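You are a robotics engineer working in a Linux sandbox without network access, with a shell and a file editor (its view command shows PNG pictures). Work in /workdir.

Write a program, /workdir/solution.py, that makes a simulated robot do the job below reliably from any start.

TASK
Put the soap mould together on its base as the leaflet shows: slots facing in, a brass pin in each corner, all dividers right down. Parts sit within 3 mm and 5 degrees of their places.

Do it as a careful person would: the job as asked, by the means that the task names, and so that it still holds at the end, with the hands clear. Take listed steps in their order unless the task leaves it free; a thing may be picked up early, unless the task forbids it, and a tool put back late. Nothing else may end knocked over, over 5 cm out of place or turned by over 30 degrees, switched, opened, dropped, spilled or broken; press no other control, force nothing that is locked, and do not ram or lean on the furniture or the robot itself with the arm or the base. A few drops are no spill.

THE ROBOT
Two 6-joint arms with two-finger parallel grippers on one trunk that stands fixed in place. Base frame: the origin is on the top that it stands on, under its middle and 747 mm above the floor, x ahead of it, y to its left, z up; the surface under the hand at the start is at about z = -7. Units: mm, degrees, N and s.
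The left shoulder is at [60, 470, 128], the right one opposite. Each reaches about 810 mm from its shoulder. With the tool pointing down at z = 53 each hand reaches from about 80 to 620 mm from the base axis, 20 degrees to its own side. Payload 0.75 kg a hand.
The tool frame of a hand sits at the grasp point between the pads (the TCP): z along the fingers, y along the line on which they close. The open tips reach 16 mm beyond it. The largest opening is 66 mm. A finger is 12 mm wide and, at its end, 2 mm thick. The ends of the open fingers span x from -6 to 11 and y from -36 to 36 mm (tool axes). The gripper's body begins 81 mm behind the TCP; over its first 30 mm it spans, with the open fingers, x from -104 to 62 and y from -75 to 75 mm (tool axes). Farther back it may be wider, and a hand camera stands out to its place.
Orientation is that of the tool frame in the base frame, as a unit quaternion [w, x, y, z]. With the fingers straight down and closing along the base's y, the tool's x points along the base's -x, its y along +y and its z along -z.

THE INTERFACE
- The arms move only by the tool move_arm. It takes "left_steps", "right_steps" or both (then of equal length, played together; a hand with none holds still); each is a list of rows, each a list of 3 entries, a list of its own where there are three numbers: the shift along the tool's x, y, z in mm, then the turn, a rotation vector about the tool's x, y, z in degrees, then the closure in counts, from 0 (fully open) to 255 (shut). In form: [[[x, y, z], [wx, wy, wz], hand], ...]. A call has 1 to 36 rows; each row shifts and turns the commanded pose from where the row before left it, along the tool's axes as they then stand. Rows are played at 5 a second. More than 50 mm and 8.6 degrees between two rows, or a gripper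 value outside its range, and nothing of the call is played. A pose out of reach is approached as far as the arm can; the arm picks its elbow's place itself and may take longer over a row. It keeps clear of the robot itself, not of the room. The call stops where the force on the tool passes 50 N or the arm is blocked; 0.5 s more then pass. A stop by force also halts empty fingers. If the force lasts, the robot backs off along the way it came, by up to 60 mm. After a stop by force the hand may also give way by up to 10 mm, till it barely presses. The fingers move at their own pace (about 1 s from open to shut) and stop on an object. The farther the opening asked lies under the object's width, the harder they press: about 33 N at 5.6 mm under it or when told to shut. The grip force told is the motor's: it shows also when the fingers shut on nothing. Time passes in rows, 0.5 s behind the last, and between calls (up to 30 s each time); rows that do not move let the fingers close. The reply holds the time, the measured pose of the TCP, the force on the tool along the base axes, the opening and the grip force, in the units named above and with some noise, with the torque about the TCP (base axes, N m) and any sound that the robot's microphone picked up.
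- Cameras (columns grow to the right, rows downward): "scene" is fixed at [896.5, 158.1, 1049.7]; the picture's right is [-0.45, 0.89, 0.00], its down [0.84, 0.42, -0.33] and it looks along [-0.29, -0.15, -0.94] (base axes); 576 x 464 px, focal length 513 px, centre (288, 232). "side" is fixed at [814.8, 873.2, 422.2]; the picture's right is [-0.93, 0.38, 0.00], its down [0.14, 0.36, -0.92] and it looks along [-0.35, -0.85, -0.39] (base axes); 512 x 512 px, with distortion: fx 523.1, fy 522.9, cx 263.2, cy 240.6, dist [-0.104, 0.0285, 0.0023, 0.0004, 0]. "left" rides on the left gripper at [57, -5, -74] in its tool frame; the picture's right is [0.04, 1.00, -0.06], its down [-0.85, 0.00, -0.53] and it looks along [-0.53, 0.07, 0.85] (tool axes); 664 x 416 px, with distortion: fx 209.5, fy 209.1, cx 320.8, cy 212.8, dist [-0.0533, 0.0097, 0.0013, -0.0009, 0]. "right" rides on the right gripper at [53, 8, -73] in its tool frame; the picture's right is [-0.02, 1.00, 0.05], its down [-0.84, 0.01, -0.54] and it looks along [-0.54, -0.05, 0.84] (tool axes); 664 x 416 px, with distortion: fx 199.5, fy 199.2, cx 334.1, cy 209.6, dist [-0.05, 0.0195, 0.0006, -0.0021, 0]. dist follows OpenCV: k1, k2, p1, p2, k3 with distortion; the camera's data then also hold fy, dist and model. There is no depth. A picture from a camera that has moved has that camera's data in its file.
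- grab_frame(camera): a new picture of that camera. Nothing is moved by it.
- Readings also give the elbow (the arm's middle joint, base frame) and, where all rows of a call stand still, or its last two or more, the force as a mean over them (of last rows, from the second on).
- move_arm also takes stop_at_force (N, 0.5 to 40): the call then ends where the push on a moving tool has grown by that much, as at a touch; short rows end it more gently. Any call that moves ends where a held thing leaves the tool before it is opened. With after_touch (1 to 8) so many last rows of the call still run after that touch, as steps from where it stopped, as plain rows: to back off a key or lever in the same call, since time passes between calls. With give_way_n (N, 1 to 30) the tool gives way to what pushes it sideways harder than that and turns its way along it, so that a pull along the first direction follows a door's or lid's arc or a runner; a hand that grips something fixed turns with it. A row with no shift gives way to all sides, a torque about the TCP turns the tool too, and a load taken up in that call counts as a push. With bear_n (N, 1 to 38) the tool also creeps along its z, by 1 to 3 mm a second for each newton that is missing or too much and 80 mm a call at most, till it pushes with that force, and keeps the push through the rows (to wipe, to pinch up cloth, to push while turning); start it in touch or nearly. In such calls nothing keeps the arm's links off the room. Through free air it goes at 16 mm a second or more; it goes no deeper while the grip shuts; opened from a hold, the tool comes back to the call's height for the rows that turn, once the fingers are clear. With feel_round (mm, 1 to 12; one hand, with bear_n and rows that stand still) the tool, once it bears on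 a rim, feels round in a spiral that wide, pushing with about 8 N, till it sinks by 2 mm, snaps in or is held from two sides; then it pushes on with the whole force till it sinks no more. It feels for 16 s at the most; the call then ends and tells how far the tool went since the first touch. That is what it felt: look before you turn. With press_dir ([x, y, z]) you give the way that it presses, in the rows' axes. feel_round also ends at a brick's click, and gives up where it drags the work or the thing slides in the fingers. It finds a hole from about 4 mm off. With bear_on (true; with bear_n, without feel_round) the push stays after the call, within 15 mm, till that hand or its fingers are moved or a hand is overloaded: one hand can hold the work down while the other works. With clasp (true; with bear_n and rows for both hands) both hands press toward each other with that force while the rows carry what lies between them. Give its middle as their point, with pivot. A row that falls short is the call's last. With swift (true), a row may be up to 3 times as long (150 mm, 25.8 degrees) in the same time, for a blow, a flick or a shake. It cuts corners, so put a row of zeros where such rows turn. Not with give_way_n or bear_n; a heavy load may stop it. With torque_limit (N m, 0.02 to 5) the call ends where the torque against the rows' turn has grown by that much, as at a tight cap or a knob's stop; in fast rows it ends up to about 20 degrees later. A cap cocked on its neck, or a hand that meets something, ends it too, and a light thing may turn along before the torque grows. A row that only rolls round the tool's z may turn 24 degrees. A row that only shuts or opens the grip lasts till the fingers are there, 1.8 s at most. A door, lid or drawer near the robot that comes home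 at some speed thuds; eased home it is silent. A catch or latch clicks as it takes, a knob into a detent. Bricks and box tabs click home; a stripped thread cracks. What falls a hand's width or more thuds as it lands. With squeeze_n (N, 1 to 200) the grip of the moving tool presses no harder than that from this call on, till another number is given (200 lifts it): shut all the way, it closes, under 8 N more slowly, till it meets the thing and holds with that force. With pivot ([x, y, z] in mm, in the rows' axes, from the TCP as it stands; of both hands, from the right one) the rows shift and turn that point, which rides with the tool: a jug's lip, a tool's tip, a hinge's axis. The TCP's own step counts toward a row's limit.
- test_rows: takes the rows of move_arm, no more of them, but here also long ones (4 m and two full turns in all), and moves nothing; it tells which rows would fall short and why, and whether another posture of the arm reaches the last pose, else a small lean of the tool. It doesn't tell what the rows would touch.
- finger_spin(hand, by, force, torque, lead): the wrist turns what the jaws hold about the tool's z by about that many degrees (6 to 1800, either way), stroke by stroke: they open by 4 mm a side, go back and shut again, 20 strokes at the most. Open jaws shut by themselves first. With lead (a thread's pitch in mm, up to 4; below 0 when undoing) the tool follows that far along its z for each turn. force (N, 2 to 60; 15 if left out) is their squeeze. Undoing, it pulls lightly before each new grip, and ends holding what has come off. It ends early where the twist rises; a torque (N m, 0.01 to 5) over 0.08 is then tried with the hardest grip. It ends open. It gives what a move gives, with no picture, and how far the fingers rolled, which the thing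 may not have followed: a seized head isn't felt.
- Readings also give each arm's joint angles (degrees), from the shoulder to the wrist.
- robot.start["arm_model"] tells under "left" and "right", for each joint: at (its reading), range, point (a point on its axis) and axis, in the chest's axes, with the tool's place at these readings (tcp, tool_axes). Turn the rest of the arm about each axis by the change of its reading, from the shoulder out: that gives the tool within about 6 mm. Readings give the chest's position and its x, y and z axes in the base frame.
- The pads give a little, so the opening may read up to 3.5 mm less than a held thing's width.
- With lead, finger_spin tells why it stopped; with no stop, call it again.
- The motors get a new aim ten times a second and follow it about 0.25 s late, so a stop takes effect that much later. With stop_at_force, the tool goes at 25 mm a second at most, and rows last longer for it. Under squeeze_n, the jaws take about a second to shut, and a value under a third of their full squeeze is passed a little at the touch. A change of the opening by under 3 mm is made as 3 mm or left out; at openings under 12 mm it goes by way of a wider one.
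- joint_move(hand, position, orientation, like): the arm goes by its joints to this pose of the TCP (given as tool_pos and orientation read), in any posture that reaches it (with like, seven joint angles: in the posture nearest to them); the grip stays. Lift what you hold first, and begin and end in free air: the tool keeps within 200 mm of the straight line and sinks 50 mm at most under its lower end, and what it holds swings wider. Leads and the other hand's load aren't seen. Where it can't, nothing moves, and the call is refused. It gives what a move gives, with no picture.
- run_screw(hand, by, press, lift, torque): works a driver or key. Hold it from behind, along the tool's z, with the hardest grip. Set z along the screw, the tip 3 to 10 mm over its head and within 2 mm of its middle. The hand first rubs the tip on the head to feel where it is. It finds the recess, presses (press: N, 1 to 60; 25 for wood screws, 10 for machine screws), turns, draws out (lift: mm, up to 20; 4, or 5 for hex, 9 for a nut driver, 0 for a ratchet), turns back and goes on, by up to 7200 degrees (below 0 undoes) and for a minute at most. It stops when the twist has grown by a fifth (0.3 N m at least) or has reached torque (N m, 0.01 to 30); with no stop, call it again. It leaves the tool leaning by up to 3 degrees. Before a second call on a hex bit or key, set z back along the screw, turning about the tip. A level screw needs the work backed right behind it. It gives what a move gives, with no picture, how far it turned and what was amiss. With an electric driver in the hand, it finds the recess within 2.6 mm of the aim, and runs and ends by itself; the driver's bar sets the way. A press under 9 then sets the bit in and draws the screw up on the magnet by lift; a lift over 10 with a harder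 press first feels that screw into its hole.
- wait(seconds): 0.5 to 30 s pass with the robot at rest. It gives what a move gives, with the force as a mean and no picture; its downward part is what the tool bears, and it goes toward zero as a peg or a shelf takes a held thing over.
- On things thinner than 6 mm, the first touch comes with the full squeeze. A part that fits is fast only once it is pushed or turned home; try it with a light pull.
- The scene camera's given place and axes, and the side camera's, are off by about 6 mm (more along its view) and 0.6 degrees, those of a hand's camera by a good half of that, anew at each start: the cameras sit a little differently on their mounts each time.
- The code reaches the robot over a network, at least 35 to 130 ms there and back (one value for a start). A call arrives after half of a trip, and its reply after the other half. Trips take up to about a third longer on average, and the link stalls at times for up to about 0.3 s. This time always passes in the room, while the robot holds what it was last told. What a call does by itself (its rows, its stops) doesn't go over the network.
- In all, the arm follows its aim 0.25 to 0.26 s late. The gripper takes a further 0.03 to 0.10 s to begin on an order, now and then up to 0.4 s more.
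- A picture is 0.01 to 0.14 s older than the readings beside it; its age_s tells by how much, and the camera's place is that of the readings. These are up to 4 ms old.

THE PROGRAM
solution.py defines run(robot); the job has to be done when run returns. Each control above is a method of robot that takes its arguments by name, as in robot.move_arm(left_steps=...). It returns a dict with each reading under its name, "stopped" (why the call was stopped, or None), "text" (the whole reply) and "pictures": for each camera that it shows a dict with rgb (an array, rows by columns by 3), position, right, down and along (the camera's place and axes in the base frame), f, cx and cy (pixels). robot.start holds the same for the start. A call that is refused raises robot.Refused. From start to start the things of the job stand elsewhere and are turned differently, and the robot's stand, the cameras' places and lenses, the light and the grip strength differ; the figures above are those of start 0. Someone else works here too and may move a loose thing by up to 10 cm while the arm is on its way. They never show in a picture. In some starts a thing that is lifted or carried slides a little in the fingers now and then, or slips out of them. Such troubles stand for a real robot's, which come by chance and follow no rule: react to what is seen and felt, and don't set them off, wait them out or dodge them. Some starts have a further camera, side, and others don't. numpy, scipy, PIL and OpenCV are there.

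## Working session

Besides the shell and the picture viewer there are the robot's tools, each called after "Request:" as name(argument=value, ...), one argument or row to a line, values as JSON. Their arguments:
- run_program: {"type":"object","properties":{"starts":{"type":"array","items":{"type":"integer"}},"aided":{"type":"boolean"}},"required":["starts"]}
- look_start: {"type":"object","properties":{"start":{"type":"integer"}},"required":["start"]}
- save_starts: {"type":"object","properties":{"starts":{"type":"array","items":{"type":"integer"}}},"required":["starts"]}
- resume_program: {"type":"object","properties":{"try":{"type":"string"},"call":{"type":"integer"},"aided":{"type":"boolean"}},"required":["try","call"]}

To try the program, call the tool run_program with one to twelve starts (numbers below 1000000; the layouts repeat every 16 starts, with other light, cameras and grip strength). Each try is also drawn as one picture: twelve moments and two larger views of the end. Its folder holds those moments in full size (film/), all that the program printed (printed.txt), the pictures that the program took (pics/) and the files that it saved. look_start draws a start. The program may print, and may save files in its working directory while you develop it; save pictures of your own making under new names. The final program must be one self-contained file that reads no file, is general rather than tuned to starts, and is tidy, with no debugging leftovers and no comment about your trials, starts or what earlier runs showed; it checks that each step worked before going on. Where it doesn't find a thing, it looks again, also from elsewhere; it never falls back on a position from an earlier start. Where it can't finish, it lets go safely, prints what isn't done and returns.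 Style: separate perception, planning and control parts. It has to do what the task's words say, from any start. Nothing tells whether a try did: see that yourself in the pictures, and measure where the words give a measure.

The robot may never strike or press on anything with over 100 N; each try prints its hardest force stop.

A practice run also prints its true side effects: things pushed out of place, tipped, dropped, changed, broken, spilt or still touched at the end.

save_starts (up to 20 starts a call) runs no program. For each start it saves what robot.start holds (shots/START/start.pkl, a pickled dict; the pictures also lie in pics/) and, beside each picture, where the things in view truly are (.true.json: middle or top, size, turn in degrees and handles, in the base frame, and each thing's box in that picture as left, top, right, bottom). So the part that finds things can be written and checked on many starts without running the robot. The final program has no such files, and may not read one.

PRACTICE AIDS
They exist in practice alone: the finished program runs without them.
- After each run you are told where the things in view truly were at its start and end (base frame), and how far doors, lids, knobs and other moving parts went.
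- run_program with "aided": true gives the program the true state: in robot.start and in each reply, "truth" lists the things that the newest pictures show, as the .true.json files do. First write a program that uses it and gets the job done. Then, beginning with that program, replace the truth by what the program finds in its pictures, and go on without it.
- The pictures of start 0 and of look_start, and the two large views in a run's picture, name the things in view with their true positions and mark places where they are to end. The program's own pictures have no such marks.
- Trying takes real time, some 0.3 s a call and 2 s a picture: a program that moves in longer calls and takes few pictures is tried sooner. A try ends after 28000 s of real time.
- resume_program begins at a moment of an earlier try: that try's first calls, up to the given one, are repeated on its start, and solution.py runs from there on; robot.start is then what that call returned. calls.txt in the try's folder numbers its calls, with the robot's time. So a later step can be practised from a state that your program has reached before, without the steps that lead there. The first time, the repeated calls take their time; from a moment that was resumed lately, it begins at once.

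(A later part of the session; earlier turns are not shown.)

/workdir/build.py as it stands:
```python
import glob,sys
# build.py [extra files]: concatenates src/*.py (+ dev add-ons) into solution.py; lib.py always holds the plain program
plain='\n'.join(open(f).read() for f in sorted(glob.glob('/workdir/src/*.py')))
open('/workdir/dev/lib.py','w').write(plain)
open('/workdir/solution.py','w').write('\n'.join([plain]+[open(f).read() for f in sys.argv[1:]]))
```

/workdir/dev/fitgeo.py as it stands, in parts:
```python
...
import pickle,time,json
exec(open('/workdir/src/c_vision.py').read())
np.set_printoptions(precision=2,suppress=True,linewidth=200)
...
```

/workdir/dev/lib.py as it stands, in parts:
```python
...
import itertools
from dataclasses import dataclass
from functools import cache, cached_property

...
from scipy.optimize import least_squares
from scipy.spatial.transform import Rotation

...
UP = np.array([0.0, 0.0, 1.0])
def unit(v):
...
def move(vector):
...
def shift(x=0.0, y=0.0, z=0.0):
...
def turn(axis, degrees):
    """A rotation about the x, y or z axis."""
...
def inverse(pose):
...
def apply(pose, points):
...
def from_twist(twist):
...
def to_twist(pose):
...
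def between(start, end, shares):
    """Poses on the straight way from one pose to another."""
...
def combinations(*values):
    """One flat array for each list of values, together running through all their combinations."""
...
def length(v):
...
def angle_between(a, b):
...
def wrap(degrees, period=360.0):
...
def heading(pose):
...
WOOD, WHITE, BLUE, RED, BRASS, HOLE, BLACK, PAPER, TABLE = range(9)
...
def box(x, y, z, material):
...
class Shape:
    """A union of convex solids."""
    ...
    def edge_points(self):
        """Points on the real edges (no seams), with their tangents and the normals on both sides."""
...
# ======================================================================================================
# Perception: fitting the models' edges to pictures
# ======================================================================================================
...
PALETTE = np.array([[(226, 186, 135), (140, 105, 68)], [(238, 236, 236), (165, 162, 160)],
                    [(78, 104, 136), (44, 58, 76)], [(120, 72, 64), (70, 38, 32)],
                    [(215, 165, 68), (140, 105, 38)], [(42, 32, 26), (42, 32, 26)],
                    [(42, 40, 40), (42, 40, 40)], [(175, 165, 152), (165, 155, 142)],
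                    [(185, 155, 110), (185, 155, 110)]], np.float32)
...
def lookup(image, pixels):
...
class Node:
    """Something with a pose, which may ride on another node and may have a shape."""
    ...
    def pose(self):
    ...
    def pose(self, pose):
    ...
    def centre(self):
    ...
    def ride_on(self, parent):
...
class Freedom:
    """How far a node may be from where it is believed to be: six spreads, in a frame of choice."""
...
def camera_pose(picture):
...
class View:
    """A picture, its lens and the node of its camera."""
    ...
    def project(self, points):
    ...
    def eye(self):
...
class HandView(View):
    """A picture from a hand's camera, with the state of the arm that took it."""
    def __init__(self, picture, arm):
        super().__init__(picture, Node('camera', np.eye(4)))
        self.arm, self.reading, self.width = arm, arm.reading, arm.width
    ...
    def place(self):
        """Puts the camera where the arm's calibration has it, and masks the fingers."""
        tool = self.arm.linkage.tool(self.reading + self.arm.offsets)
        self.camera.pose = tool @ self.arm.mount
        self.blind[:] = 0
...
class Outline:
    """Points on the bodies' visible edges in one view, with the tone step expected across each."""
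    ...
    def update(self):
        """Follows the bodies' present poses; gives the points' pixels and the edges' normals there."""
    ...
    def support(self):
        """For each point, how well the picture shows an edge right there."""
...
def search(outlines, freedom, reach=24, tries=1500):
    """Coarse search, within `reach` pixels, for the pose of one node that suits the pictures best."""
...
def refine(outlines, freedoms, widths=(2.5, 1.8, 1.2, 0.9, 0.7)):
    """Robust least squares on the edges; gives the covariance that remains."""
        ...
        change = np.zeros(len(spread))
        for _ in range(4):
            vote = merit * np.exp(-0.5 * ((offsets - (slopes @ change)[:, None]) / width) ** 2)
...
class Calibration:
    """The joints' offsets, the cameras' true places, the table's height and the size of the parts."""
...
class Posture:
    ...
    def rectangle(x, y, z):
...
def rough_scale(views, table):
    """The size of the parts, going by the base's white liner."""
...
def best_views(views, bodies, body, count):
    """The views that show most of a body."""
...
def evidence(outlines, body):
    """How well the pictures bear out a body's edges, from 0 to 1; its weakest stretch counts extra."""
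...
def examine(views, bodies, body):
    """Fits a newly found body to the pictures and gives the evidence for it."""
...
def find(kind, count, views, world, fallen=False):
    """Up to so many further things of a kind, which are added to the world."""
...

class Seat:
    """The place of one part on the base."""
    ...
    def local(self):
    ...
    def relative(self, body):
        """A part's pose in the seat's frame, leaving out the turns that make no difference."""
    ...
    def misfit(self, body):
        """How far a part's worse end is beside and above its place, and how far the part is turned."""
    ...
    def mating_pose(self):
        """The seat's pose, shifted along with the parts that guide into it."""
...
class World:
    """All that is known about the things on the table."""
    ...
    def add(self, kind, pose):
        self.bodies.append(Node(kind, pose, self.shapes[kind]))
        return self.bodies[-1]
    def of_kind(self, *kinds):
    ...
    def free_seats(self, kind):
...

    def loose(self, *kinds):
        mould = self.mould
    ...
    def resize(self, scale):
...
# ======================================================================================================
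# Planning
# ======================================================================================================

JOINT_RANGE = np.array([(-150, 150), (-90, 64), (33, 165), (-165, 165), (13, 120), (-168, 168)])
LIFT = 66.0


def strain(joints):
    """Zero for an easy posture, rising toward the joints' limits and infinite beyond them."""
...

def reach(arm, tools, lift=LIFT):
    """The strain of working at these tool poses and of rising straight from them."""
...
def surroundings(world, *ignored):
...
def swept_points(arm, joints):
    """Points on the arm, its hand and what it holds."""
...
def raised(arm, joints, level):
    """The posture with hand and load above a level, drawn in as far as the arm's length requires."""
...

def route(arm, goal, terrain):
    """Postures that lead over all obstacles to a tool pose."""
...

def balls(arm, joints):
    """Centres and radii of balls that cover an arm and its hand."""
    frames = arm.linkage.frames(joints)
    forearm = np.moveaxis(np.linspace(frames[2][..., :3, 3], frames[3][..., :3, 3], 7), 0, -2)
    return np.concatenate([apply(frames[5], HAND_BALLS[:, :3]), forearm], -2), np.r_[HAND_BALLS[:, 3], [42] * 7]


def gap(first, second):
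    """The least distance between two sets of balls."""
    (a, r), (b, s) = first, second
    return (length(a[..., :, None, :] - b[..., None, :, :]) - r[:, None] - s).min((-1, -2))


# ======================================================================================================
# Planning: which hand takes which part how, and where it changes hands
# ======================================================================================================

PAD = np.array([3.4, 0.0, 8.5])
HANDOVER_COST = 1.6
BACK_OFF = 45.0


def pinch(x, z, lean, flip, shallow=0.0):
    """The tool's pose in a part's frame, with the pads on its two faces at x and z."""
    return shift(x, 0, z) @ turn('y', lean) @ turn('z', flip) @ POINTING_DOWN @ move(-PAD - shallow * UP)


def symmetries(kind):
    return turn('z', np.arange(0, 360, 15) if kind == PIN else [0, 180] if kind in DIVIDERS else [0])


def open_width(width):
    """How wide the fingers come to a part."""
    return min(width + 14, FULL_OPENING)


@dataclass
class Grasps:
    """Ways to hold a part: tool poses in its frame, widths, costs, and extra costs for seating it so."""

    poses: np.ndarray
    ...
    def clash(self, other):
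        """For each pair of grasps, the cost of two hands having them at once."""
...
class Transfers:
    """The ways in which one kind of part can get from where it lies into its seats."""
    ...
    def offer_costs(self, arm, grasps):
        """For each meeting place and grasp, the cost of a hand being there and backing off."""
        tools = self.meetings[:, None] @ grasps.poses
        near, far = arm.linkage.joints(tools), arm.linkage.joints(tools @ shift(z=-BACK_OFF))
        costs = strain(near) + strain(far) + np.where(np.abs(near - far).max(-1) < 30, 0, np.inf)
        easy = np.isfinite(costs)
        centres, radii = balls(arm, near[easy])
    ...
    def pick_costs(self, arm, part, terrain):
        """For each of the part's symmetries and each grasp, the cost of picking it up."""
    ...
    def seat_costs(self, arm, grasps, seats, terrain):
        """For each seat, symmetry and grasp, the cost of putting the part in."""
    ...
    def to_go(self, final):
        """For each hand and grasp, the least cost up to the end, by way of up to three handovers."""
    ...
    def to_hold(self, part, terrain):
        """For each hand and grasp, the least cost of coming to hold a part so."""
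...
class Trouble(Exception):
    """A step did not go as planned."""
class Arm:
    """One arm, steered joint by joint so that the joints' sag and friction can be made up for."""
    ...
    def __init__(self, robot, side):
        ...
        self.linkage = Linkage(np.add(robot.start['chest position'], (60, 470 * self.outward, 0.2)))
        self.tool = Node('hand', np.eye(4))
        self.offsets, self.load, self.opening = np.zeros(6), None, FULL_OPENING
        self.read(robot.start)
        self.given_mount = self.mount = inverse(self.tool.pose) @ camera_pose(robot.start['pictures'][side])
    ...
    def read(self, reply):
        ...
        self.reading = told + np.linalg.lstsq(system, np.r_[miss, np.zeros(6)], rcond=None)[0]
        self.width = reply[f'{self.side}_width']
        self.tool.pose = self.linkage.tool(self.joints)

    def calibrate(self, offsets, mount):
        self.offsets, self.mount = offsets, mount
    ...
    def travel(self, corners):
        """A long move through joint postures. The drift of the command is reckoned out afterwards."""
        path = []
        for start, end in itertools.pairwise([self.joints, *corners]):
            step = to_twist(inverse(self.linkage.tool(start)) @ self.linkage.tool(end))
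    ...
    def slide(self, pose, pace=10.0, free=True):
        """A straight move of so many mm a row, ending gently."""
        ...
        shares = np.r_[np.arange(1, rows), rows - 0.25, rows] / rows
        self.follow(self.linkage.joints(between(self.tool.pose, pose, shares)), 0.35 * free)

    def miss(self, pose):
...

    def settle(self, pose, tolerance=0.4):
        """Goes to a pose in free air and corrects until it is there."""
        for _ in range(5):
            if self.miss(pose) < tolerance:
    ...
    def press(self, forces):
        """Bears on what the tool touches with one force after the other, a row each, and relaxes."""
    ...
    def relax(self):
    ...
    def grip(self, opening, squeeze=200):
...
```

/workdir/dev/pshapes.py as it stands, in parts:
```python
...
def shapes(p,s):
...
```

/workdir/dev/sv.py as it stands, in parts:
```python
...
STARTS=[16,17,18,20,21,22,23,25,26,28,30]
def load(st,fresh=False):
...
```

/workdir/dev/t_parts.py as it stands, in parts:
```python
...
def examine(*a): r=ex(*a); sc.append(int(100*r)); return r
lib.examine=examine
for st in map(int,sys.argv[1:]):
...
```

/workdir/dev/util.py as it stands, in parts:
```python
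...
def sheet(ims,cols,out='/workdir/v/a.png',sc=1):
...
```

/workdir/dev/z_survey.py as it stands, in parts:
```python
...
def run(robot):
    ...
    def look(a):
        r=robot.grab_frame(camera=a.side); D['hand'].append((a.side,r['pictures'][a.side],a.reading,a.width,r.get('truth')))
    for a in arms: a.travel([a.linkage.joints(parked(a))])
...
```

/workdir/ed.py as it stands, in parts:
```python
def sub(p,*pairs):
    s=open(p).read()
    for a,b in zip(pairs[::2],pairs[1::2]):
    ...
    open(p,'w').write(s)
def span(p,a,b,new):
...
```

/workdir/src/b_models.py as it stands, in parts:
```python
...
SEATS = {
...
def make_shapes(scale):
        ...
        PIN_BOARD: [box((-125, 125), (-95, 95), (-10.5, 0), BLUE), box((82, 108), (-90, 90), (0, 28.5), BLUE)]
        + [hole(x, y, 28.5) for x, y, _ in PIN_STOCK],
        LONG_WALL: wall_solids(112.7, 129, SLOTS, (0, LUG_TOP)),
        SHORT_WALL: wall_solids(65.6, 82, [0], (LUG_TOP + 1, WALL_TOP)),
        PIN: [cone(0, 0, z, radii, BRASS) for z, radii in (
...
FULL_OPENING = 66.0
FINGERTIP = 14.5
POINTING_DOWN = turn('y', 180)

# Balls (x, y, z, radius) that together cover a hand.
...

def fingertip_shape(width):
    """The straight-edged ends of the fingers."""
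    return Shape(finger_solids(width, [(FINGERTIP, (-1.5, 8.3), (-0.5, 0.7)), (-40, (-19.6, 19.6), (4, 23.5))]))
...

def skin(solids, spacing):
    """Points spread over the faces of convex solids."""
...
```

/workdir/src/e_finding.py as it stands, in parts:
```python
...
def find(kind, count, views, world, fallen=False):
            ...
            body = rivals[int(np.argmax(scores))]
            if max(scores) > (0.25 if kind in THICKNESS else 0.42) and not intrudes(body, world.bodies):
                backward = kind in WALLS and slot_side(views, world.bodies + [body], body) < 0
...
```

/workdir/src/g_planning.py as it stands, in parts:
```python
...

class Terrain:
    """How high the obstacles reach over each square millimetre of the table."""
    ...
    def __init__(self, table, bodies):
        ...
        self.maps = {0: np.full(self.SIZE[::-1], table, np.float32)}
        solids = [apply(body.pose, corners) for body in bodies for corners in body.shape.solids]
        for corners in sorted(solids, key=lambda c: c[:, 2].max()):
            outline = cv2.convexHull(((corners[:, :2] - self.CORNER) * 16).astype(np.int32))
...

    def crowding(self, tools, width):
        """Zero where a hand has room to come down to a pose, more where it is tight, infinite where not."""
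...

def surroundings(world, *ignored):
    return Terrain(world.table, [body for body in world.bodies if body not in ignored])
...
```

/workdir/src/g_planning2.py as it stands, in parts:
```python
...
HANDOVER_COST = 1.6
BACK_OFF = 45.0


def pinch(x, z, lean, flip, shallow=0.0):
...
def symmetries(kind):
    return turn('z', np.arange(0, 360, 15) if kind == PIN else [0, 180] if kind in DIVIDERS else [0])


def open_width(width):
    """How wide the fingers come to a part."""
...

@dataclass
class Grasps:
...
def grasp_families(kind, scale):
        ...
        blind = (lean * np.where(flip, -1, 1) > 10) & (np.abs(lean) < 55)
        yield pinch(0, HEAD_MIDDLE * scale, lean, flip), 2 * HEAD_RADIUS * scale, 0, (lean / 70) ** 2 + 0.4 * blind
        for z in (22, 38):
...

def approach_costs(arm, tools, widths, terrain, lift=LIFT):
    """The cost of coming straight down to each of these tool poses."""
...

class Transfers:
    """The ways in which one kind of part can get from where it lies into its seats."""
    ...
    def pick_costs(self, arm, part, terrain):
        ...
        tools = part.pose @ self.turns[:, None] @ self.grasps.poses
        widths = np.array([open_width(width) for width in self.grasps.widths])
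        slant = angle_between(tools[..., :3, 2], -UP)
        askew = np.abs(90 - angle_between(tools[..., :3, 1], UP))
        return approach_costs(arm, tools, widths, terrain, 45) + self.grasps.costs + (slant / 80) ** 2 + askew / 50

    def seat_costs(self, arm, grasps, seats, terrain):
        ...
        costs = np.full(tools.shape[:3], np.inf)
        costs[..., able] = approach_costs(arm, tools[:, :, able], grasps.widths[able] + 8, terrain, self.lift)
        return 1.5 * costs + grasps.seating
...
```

```bash
cd /workdir
export OMP_NUM_THREADS=1 OPENBLAS_NUM_THREADS=1
sed -i 's/^lib.examine=examine/lib.examine=examine\nss=lib.slot_side\ndef slot_side(*a): r=ss(*a); sc.append(round(float(r),2)); return r\nlib.slot_side=slot_side/; s/{sc} e=/{[x for x in sc if x>35 or isinstance(x,float)]} e=/' dev/t_parts.py
(python dev/t_parts.py 16 17 18 20 21 & python dev/t_parts.py 22 23 25 26 28 30; wait)
cat > dev/t_pinpick.py <<'EOF'
from sv import *
for st in STARTS:
    w,arms,fv,hv=load(st); w.bodies=[]
    for k,P in pickle.load(open(f'v/parts{st}.pkl','rb')): w.add(k,P)
    tr=Transfers(PIN,w,arms); print(st,end=' ')
    for p in w.of_kind(PIN):
        if p.pose[2,2]>.95: continue
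        h=apply(p.pose,(0,0,64*w.scale)); r=h-arms[0].linkage.shoulder; ter=surroundings(w,p)
        c=np.min([tr.pick_costs(a,p,ter) for a in arms],0).min(0); hd=np.isfinite(tr.grasps.seating)
        print(f'| d{length(r[:2]):.0f} ang{angle_between(r[:2],p.pose[:2,2]):.0f} z{h[2]-w.table:.1f} head {c[hd].min():.1f} other {c[~hd].min():.1f}',end=' ')
    print()
EOF
python dev/t_pinpick.py
```

```text
16 | lw [57,0.71,66,-0.84] e=[3,3] 10s | sw [62,-0.71,84,0.89] e=[3,2] 9s | ld [80] e=[3] 7s | cd [81,75,77,83] e=[2,3,3,3] 5s | pp [62,68,78,37,81] e=[3,4,3,2] 5s 
17 | lw [55,0.72,70,0.79] e=[6,6] 9s | sw [64,0.74,76,0.78] e=[6,6] 8s | ld [72] e=[6] 7s | cd [72,66,59,80] e=[4,4,4,4] 5s | pp [72,72,79,75] e=[4,4,3,4] 5s 
18 | lw [50,-0.61,75,0.83] e=[6,6] 9s | sw [59,-0.63,82,0.83] e=[6,6] 8s | ld [74] e=[6] 7s | cd [81,82,81,78] e=[3,3,3,4] 4s | pp [69,75,59,67,43] e=[4,5,2,3] 5s 
20 | lw [58,0.86,42,-0.79] e=[4,4] 9s | sw [56,-0.84,55,-0.66] e=[4,4] 8s | ld [76] e=[4] 8s | cd [47,86,82,81] e=[2,1,2,2] 5s | pp [71,78,82,66,53] e=[3,3,4,4] 5s 
21 | lw [58,0.65,70,0.79] e=[2,1] 9s | sw [54,-0.76,80,0.89] e=[2,2] 8s | ld [75] e=[1] 7s | cd [63,75,86,93] e=[2,2,2,2] 5s | pp [72,79,83,54] e=[3,3,1] 6s 
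22 | lw [47,-0.65,57,-0.76] e=[3,4] 10s | sw [65,-0.8,77,0.89] e=[3,3] 8s | ld [83] e=[3] 8s | cd [73,81,82,78] e=[2,1,1,2] 5s | pp [87,84,83,84] e=[2,3,2,2] 5s 
23 | lw [48,-0.77,71,0.79] e=[1,1] 9s | sw [67,0.7,79,-0.85] e=[1,0] 8s | ld [86] e=[0] 7s | cd [69,76,89,90] e=[1,2,1,2] 5s | pp [74,79,76,76,65,73] e=[1,1,0,2] 5s 
25 | lw [40,46,-0.61,40] e=[6] 10s | sw [55,0.85,78,-0.85] e=[5,4] 7s | ld [70] e=[5] 8s | cd [70,59,71,68] e=[5,4,4,4] 5s | pp [65,74,70,53,78] e=[4,2,3,5] 5s 
26 | lw [43,-0.82,47,0.75] e=[3,3] 6s | sw [68,-0.77,73,0.8] e=[3,3] 6s | ld [80] e=[3] 6s | cd [82,74,70,57] e=[2,2,2,3] 4s | pp [55,71,66] e=[3,3,3] 5s 
28 | lw [47,-0.73,49,-0.85] e=[2,2] 9s | sw [55,-0.74,70,-0.54] e=[2,2] 8s | ld [85] e=[1] 7s | cd [69,77,77,83] e=[1,0,0,0] 5s | pp [81,79,84,82] e=[1,1,1,1] 5s 
30 | lw [45,-0.74,63,-0.83] e=[4,4] 9s | sw [52,-0.88,58,-0.84] e=[3,4] 7s | ld [72] e=[4] 7s | cd [71,73,73,79] e=[4,5,5,5] 5s | pp [65,64,61,63] e=[5,6,6,6] 5s 
16 | d494 ang12 z11.7 head inf other inf | d635 ang11 z9.9 head inf other inf 
17 | d644 ang12 z10.8 head inf other inf | d476 ang116 z8.5 head inf other 0.5 
18 | d623 ang81 z25.5 head inf other inf | d596 ang76 z8.2 head inf other inf | d577 ang113 z27.5 head 0.7 other inf 
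20 | d481 ang138 z10.6 head inf other 0.8 | d615 ang139 z52.6 head 0.1 other inf 
21 | d518 ang160 z21.3 head 0.0 other 1.9 | d523 ang37 z50.5 head 0.0 other 0.6 
22 | d684 ang104 z9.6 head inf other inf | d549 ang178 z9.8 head 0.1 other 0.5 
23 | d422 ang108 z22.7 head inf other inf | d460 ang16 z22.2 head inf other inf | d538 ang108 z10.9 head inf other inf 
25 | d553 ang96 z21.9 head inf other inf | d657 ang91 z10.1 head inf other inf 
26 
28 | d497 ang62 z10.8 head 0.1 other 0.5 | d570 ang65 z23.3 head 1.1 other inf 
30 
```

```bash
cd /workdir && sed -i 's/(0.25 if kind in THICKNESS else 0.42)/(0.25 if kind in THICKNESS else 0.33 if kind in WALLS else 0.42)/' src/e_finding.py && python build.py && cat > dev/t_top.py <<'EOF'
from sv import *
ims=[]
for st in STARTS[:-1]:
    w,arms,fv,hv=load(st); w.bodies=[]
    for k,P in pickle.load(open(f'v/parts{st}.pkl','rb')): w.add(k,P)
    c=apply(w.of_kind(PIN_BOARD)[0].pose,(85,0,0))[:2]; im=np.full((540,340,3),60,np.uint8); f=lambda p:((p[...,:2]-c)*[1.4,-1.4]+[170,270])
    S=[(apply(b.pose,s),m) for b in w.bodies for s,m in zip(b.shape.solids,b.shape.materials)]
    for s,m in sorted(S,key=lambda a:a[0][:,2].max()+100*(a[1]==BRASS)): cv2.fillConvexPoly(im,cv2.convexHull((f(s)*16).astype(np.int32)),(PALETTE[m,0][::-1]*(1+.4*(m==BLUE and s[:,2].max()-w.table>20))).tolist(),cv2.LINE_AA,4)
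    d=unit(arms[0].linkage.shoulder[:2]-c); cv2.arrowedLine(im,(300,60),(int(300+50*d[0]),int(60-50*d[1])),(0,0,255),2); cv2.putText(im,str(st),(290,530),0,.7,(0,255,255),2); ims.append(im)
sheet(ims,5,sc=.85)
EOF
python dev/t_top.py
```

```text
(no output)
```

View /workdir/v/a.png

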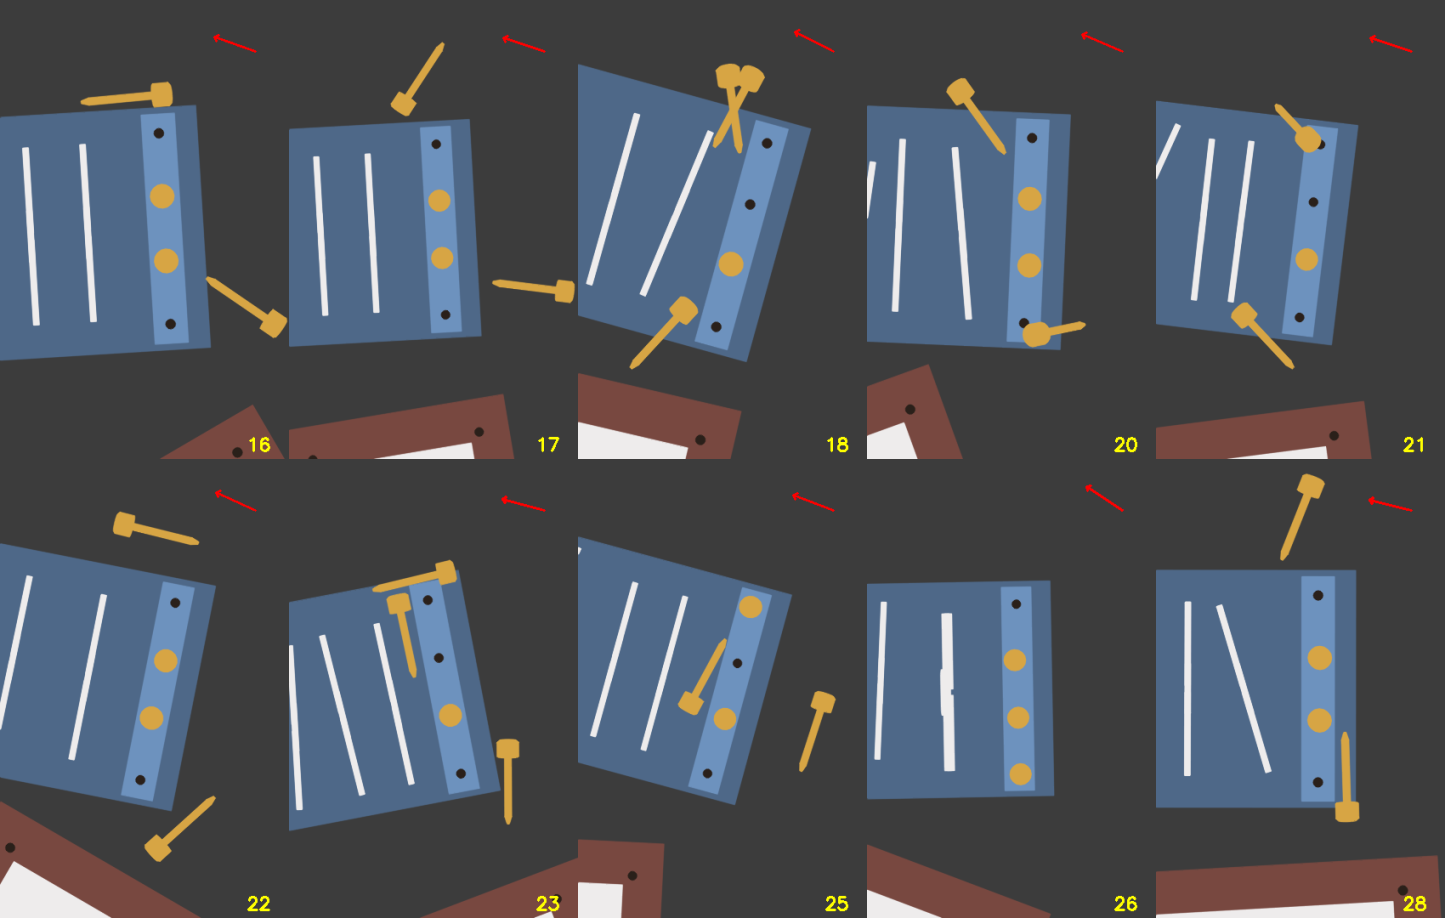

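```bash
cd /workdir && cat > dev/t_clip.py <<'EOF'
from sv import *
ims=[]
for st,k in ((30,2),(26,0),(16,2),(21,1)):
    w,arms,fv,hv=load(st); b=w.of_kind(PIN_BOARD)[0]; v=hv[k]
    for z in (0,14):
        g=np.stack(np.meshgrid(np.arange(-125,75,.5),np.arange(-80,80,.5),[z]),-1)[:,:,0]*w.scale
        im=np.clip(lookup(v.rgb,v.project(apply(b.pose,g)))[...,::-1]*1.7,0,255).astype(np.uint8).copy()
        for x in (35,-10,-55,-100):
            for y in(-45,45): cv2.rectangle(im,(2*(x-8+125),2*(y-5+80)),(2*(x+8+125),2*(y+5+80)),(0,255,255))
        ims.append(im)
sheet(ims[::2]+ims[1::2],4)
EOF
python dev/t_clip.py
```

```text
(no output)
```

View /workdir/v/a.png

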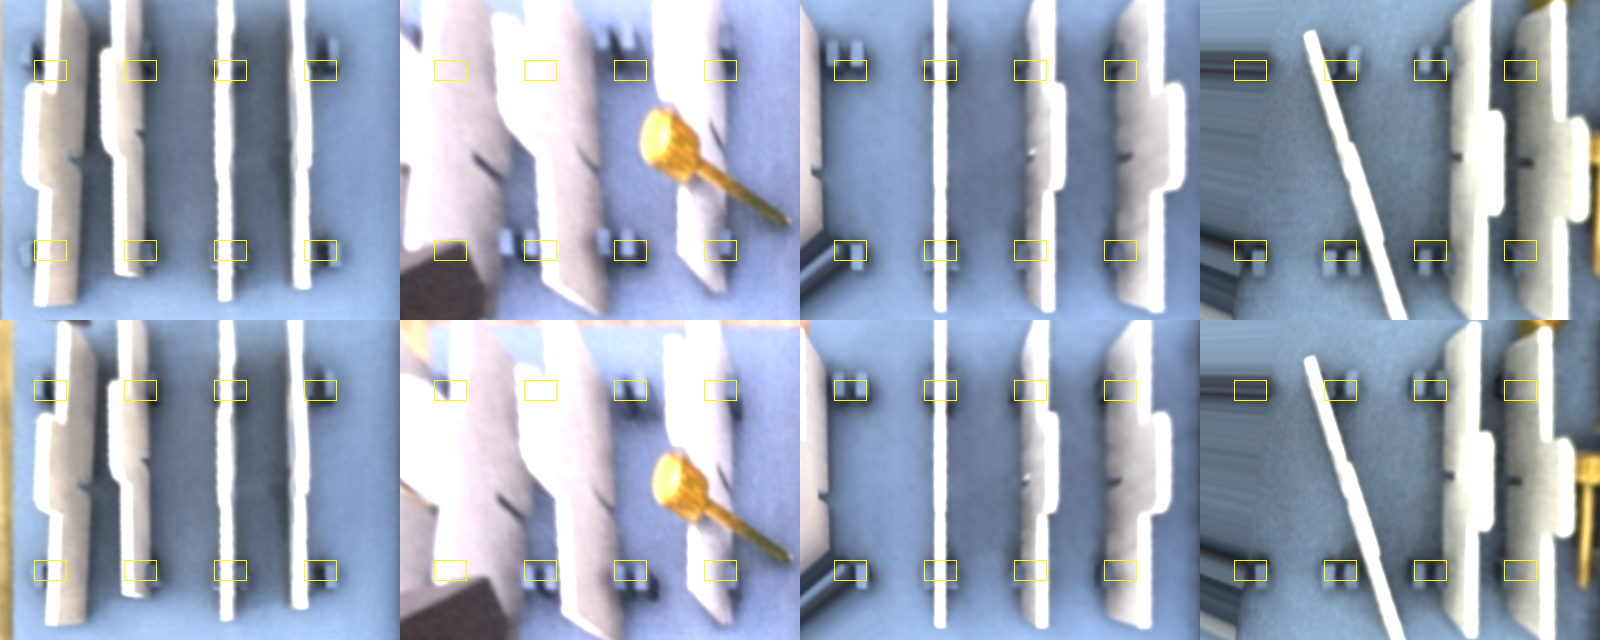

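```bash
cd /workdir && python - <<'EOF'
from ed import *
sub('src/b_models.py',"""        + [hole(x, y, 28.5) for x, y, _ in PIN_STOCK],""","""        + [hole(x, y, 28.5) for x, y, _ in PIN_STOCK]
        + [box((x + 3 * k, x + 8 * k), (y - 6, y + 6), (0, 14), BLUE)
           for x, y, k in itertools.product((-100, -55, -10, 35), (-47, 47), (1, -1))],""")
span('src/g_planning.py','    def crowding(','def surroundings','''    def crowding(self, tools, width, opening):
        """Zero where a hand has room to come down and shut, more where it is tight, infinite where not."""
        fingers, palm = (apply(tools, points) for points in hand_points(round(opening)))
        shut = apply(tools, fingertip_shape(width + 2).corners)
        touching = np.maximum(-self.headroom(fingers, 0), 0)
        blocked = (touching > 3.5) | (self.headroom(shut, 0) < -0.7) | (self.headroom(palm, 7) < 4)
        tight = (touching / 4 + sum(0.4 * (self.headroom(fingers, margin) < -2) for margin in (1, 2, 4))
                 + 0.5 * (self.headroom(palm, 15) < 12))
        return np.where(blocked, np.inf, tight)


''')
sub('src/g_planning.py','''        solids = [apply(body.pose, corners) for body in bodies for corners in body.shape.solids]
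''','''        solids = [piece for body in bodies for corners in body.shape.solids
                  for piece in slices(apply(body.pose, corners), 6 if body.kind == PIN else 1)]
''','class Terrain:','''def slices(corners, count):
    """A solid cut across into so many."""
    return [np.vstack(pair) for pair in itertools.pairwise(np.linspace(*np.split(corners, 2), count + 1))]


class Terrain:''')
p='src/g_planning2.py'
span(p,'def open_width(','@dataclass','''def opening_for(width, slack):
    return np.minimum(width + slack, FULL_OPENING)


''')
span(p,"        yield pinch(0, HEAD_MIDDLE * scale","        return\n","""        for shallow in (0, 3):
            yield (pinch(0, HEAD_MIDDLE * scale, lean, flip, shallow), 2 * HEAD_RADIUS * scale, 0.2 * shallow,
                   (lean / 70) ** 2 + 0.4 * blind)
            for z in (14, 28, 42):
                yield pinch(0, z * scale, *sweep(60, 165, 15), shallow + 0.5), 5.6 * scale, 0.2 + 0.1 * shallow, np.inf
""")
span(p,'def approach_costs(','class Transfers','''def approach_costs(arm, tools, widths, slack, terrain, lift):
    """The cost of coming straight down to each of these tool poses, with the fingers so much wider."""
    costs = reach(arm, tools, lift) + np.where(tools[..., 2, 2] < -0.25, 0, np.inf)
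    for width in np.unique(widths):
        chosen = np.isfinite(costs) & (widths == width)
        costs[chosen] += terrain.crowding(tools[chosen], width, opening_for(width, slack))
    return costs


''')
sub(p,"""        widths = np.array([open_width(width) for width in self.grasps.widths])
""","","""        return approach_costs(arm, tools, widths, terrain, 45) + self.grasps.costs + (slant / 80) ** 2 + askew / 50
""","""        costs = approach_costs(arm, tools, self.grasps.widths, SLACK[self.kind], terrain, 35)
        return costs + self.grasps.costs + (slant / 80) ** 2 + (askew / 35) ** 2
""","grasps.widths[able] + 8, terrain","grasps.widths[able], 8, terrain",
"BACK_OFF = 45.0\n","BACK_OFF = 45.0\nSLACK = dict.fromkeys(SLABS, 14.0) | {PIN: 8.0}\n","np.arange(0, 360, 15) if kind == PIN","np.arange(0, 360, 10) if kind == PIN")
EOF
python build.py; cat > dev/t_pinpick.py <<'EOF'
from sv import *
for st in map(int,sys.argv[1:]):
    w,arms,fv,hv=load(st); w.bodies=[]
    for k,P in pickle.load(open(f'v/parts{st}.pkl','rb')):
        if k!=PIN or P[2,2]<.95: w.add(k,P)
    t=time.time(); tr=Transfers(PIN,w,arms); out=f'{st} n{len(tr.grasps.poses)} {time.time()-t:.0f}s '
    for p in w.of_kind(PIN):
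        h=apply(p.pose,(0,0,64*w.scale)); r=h-arms[0].linkage.shoulder; t=time.time()
        out+=f'| d{length(r[:2]):.0f} a{angle_between(r[:2],p.pose[:2,2]):.0f} z{h[2]-w.table:.0f}'
        for ign in ([p],w.of_kind(PIN),w.of_kind(PIN,CROSS_DIVIDER)):
            ter=surroundings(w,*ign); c=np.min([tr.pick_costs(a,p,ter) for a in arms],0).min(0); hd=np.isfinite(tr.grasps.seating); out+=f' {c[hd].min():.1f}/{c[~hd].min():.1f}'
            if c.min()<1.5: break
        out+=' '
    print(out,round(time.time()-t,1))
EOF
export OMP_NUM_THREADS=1 OPENBLAS_NUM_THREADS=1; (python dev/t_pinpick.py 16 17 18 20 & python dev/t_pinpick.py 21 22 23 25 28; wait)
```

```text
16 n288 3s | d494 a12 z12 2.5/2.0 2.5/2.0 2.5/2.0 | d635 a11 z10 0.4/0.5  0.2
17 n284 2s | d644 a12 z11 0.5/0.3 | d476 a116 z9 0.8/0.2  0.3
18 n288 2s | d623 a81 z26 inf/0.5 | d596 a76 z8 inf/inf 0.3/0.3 | d577 a113 z28 0.0/inf  0.2
20 n288 2s | d481 a138 z11 0.5/0.2 | d615 a139 z53 0.1/inf  0.2
21 n286 3s | d518 a160 z21 0.0/0.7 | d523 a37 z51 0.0/0.3  0.3
22 n288 2s | d684 a104 z10 3.4/inf 3.4/inf 2.9/inf | d549 a178 z10 0.0/0.2  0.2
23 n288 2s | d422 a108 z23 inf/inf inf/inf 5.6/1.8 | d460 a16 z22 1.4/3.7 | d538 a108 z11 1.3/0.5  0.3
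25 n286 2s | d553 a96 z22 inf/inf inf/inf 1.8/1.4 | d657 a91 z10 0.8/1.1  0.2
28 n288 2s | d497 a62 z11 0.0/0.2 | d570 a65 z23 0.5/inf  0.3
```

```bash
cd /workdir && python - <<'EOF'
from ed import *
sub('src/c_vision.py',"super().__init__(picture, Node('camera', np.eye(4)))","super().__init__(picture, Node('camera', np.eye(4), parent=arm.root))",
"        tool = self.arm.linkage.tool(self.reading + self.arm.offsets)\n","        tool = self.arm.root.pose @ self.arm.linkage.tool(self.reading + self.arm.offsets)\n")
sub('src/b_models.py','def skin(','''@cache
def hand_shape(width):
    return Shape(whole_fingers(width) + palm_solids())


def skin(''','def fingertip_shape(','@cache\ndef fingertip_shape(')
p='src/g_planning.py'
sub(p,"fingertip_shape(width + 2)","fingertip_shape(round(width + 2))","LIFT = 66.0\n","","def reach(arm, tools, lift=LIFT):","def reach(arm, tools, lift):","# Planning\n","# Planning: reach, obstacles, routes and viewpoints\n")
span(p,'def route(',None,'''def balls(arm, joints):
    """Centres and radii of balls that cover an arm and its hand."""
    frames = arm.linkage.frames(joints)
    forearm = np.moveaxis(np.linspace(frames[2][..., :3, 3], frames[3][..., :3, 3], 7), 0, -2)
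    return np.concatenate([apply(frames[5], HAND_BALLS[:, :3]), forearm], -2), np.r_[HAND_BALLS[:, 3], [42] * 7]


def loaded_balls(arm, joints):
    """Balls that also cover what the hand holds."""
    centres, radii = balls(arm, joints)
    if arm.load is None:
        return centres, radii
    load = apply(arm.linkage.tool(joints) @ arm.load.local, arm.load.shape.edge_points[0][::12])
    return np.concatenate([centres, load], -2), np.r_[radii, [4] * load.shape[-2]]


def gap(first, second):
    """The least distance between two sets of balls."""
    (a, r), (b, s) = first, second
    return (length(a[..., :, None, :] - b[..., None, :, :]) - r[:, None] - s).min((-1, -2))


def route(arm, goal, terrain, other):
    """Postures that lead to a tool pose, over all obstacles and past the other arm's balls; and the room left."""
    start, end = arm.joints, arm.linkage.joints(goal)
    best, most = None, -np.inf
    for level in (0, 120, 160, 200, 250, 310):
        a, b = (raised(arm, joints, terrain.table + level) for joints in (start, end))
        across = np.linspace(a, b, 40)
        whole = np.vstack([np.linspace(start, a, 6), across, np.linspace(b, end, 6)])
        room = min(terrain.headroom(swept_points(arm, across), 15).min(),
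                   gap(loaded_balls(arm, whole), other).min() + 5)
        if room > most + 3:
            best, most = [a, b, end], room
        if room > min(25, 5 + np.abs(end - start).max()):
            break
    return best, most


def parked(arm):
    return move(arm.linkage.shoulder) @ turn('z', 35 * arm.outward) @ shift(260, 0, 70) @ POINTING_DOWN


def viewpoints(arm, target, terrain, distances, slants, dip=22):
    """Tool poses, well clear of everything, whose camera sees a target above the fingertips."""
    distance, slant, bearing, roll = combinations(distances, slants, np.arange(0, 360, 20), np.arange(0, 360, 30))
    cameras = (move(target) @ turn('z', bearing) @ turn('y', slant) @ shift(z=distance) @ turn('z', roll)
               @ POINTING_DOWN @ turn('x', -dip))
    tools = cameras @ inverse(arm.mount)
    joints = arm.linkage.joints(tools)
    easy = strain(joints) < 0.6
    tools, joints = tools[easy], joints[easy]
    return tools[terrain.headroom(swept_points(arm, joints), 25) > 22]


def varied(arm, tools, traits, count):
    """So many of these poses, as unlike in their traits as can be, in a short tour."""
    chosen = [int(length(traits - np.median(traits, 0)).argmin())] if len(tools) else []
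    while len(chosen) < min(count, len(tools)):
        chosen.append(int(length(traits[:, None] - traits[chosen]).min(1).argmax()))
    return sorted(tools[chosen], key=lambda tool: arm.linkage.joints(tool)[5] * np.sign(1e-3 - arm.joints[5]))


def calibration_poses(arm, target, terrain, count):
    """Views of a target in postures that differ in every joint."""
    for distance, slants in ((235, (0, 15, 30, 42)), (320, (15, 30, 42, 52))):
        tools = viewpoints(arm, target, terrain, [distance], slants)
        if len(tools) > 6 * count:
            break
    return varied(arm, tools, arm.linkage.joints(tools) * (2, 2, 1.5, 1, 1.5, 0.5), count)


def search_poses(arm, target, terrain, count):
    """Views of a target from several sides, as steep as the arm's reach allows."""
    for distance, slants in ((220, (0, 12, 24)), (240, (12, 24, 36)), (300, (24, 36, 48)), (400, (36, 48, 58))):
        tools = viewpoints(arm, target, terrain, [distance], slants)
        if len(tools) > 12 * count:
            break
    return varied(arm, tools, np.hstack([(tools @ arm.mount)[:, :3, 3], 20 * tools[:, :3, 1]]), count)


def lookouts(watcher, worker, seat, terrain):
    """Poses, the best first, from which one hand can watch the other put its part into a seat."""
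    part = worker.load
    over = seat.pose @ shift(z=ENTRY[part.kind])
    target = apply(over, (0, 0, 12))
    tools = viewpoints(watcher, target, terrain, (150, 190, 240, 300, 380), (30, 42, 54, 66), 14)
    joints, eyes = watcher.linkage.joints(tools), (tools @ watcher.mount)[:, :3, 3]
    working = [loaded_balls(worker, worker.linkage.joints(pose @ inverse(part.local)))
               for pose in (over, seat.pose, over @ shift(z=35))]
    room = np.min([gap(balls(watcher, joints), other) for other in working], 0)
    centres, radii = (a[:len(HAND_BALLS) + 7] for a in working[0])
    sight = apply(over, seat.ends * (1, 1, 0)) - eyes[:, None]
    offsets = centres - eyes[:, None, None]
    along = np.minimum(np.sum(offsets * unit(sight)[:, :, None], -1), length(sight)[..., None])
    hidden = (length(offsets - along[..., None] * unit(sight)[:, :, None]) < radii + 8).any(-1).mean(-1)
    askew = wrap(angle_between((eyes - target)[:, :2], worker.tool.pose[:2, 1]), 180)
    costs = (length(eyes - target) / 110 + (askew / 50) ** 2 + ((angle_between(eyes - target, UP) - 55) / 30) ** 2
             + 3 * hidden + strain(joints) + np.abs(joints[:, 5] - watcher.joints[5]) / 400)
    return [tools[k] for k in np.argsort(costs) if room[k] > 35]
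''')
p='src/g_planning2.py'
sub(p,"BACK_OFF = 45.0","BACK_OFF = 60.0",
"""        near, far = arm.linkage.joints(tools), arm.linkage.joints(tools @ shift(z=-BACK_OFF))
        costs = strain(near) + strain(far) + np.where(np.abs(near - far).max(-1) < 30, 0, np.inf)
""","""        near, far = (arm.linkage.joints(t) for t in (tools, self.meetings[:, None] @ backed_off(grasps.poses)))
        costs = strain(near) + strain(far) + np.where(np.abs(near - far).max(-1) < 30, 0, np.inf)
""","@dataclass\nclass Grasps",'''def backed_off(grasps, distance=BACK_OFF):
    """Grasp poses drawn back from the part, along the fingers and somewhat more across the part."""
    return move(-distance * unit(grasps[..., :3, 2] * (0.5, 1, 1))) @ grasps


@dataclass
class Grasps''')
open(p,'a').write('''
    def remaining(self, seats):
        terrain = surroundings(self.world, *[arm.load for arm in self.arms], *[seat.occupant for seat in seats])
        return self.to_go([self.seat_costs(arm, self.grasps, seats, terrain).min((0, 1)) for arm in self.arms]), terrain

    def best_pick(self, parts, seats, ignored=()):
        """The cheapest way to pick up one of these parts for one of these seats, or for putting it down again."""
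        onward = self.remaining(seats)[0] if seats else [self.grasps.seating] * 2
        options = []
        for part in parts:
            terrain = surroundings(self.world, part, *ignored)
            for arm, rest in zip(self.arms, onward):
                costs = self.pick_costs(arm, part, terrain) + rest
                for failed in part.failed_picks:
                    tools = part.pose @ self.turns[:, None] @ self.grasps.poses
                    costs += 1.5 * np.exp(-length((tools - failed)[..., :3, :] / (0.5, 0.5, 0.5, 10)).sum(-1) / 2)
                k, g = np.unravel_index(costs.argmin(), costs.shape)
                options.append(Pick(costs[k, g], arm, part, self.turns[k], self.grasps[g]))
        return min(options, key=lambda option: option.cost)

    def next_move(self, arm, seats):
        """What to do with the part in a hand: seat it, or pass it to the other hand."""
        other = 1 - self.arms.index(arm)
        held = replace(arm.grasp, poses=inverse(arm.load.local))[None]
        onward, terrain = self.remaining(seats)
        direct = self.seat_costs(arm, held, seats, terrain)[..., 0]
        passing = (self.offer_costs(arm, held) + self.offers[other] + held.clash(self.grasps)
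                   + HANDOVER_COST + self.grasps.costs + onward[other])
        for index in np.argsort(passing, axis=None)[:60]:
            m, g = np.unravel_index(index, passing.shape)
            if passing[m, g] >= direct.min():
                break
            taker, grasp = self.arms[other], self.grasps[g]
            giving = arm.linkage.joints(self.meetings[m] @ held.poses[0])
            taking = taker.linkage.joints(self.meetings[m] @ grasp.poses)
            waiting = self.meetings[m] @ backed_off(grasp.poses)
            if (gap(balls(arm, giving), balls(taker, taking)) > 13
                    and route(taker, waiting, terrain, loaded_balls(arm, giving))[1] > 15):
                return Handover(arm, taker, self.meetings[m], grasp)
        s, k = np.unravel_index(direct.argmin(), direct.shape)
        return Seating(arm, seats[s], self.turns[k]) if np.isfinite(direct[s, k]) else None


Pick = namedtuple('Pick', 'cost arm part turn grasp')
Handover = namedtuple('Handover', 'giver taker meeting grasp')
Seating = namedtuple('Seating', 'arm seat turn')


def free_spot(arm, world, shoulders):
    """A clear place on the table, between the things and the robot, for standing the held part on."""
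    part, terrain = arm.load, surroundings(world, arm.load)
    x, y, yaw = combinations(np.arange(150, 700, 15), np.arange(-650, 650, 15), np.arange(0, 360, 30))
    poses = shift(x, y, world.table) @ turn('z', yaw)
    feet = apply(poses, np.linspace(part.shape.low, part.shape.high, 9) * (1, 0, 0) + UP)
    known = np.vstack([apply(body.pose, body.shape.corners) for body in world.stands] + shoulders)
    planes = ConvexHull(known[:, :2]).equations
    outside = (feet[..., :2] @ planes[:, :2].T + planes[:, 2]).max((1, 2))
    from_robot = np.min([length(feet - foot * (1, 1, 0)).min(1) for foot in shoulders + [np.zeros(3)]], 0)
    clear = (outside < 45) & (from_robot > 170) & (terrain.headroom(feet, 25) > 0)
    poses, feet, outside = poses[clear], feet[clear], outside[clear]
    widths = np.full(len(poses), arm.grasp.widths)
    costs = approach_costs(arm, poses @ inverse(part.local), widths, 14, terrain, 50)
    costs += outside.clip(0) / 100 + sum(0.4 * (terrain.headroom(feet, margin) < 0) for margin in (40, 55))
    for pin in world.loose(PIN):
        costs += np.clip(2 - length(feet - pin.centre).min(1) / 60, 0, 2)
    return poses[costs.argmin()] if np.isfinite(costs).any() else None


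# ======================================================================================================
# Planning: drawing the base into reach
# ======================================================================================================


class BaseMover:
    """Finds the pose, close to the base's own, in which the seats are easiest to reach, and drags toward it."""

    MOST_SHIFT, MOST_TURN, GYRATION = 40.0, 22.0, 120.0

    def __init__(self, world, arms, transfers):
        self.world, self.arms, self.home = world, arms, world.base.pose
        self.terrain = surroundings(world, world.base)
        edges = world.base.shape.edge_points[0]
        self.footprint = edges[edges[:, 2] < -25][::3]
        self.options, built = [], [world.base]
        for transfer in transfers:
            seats = world.free_seats(transfer.kind)
            self.options += [self.seat_options(transfer, seat, holding, Terrain(world.table, built))
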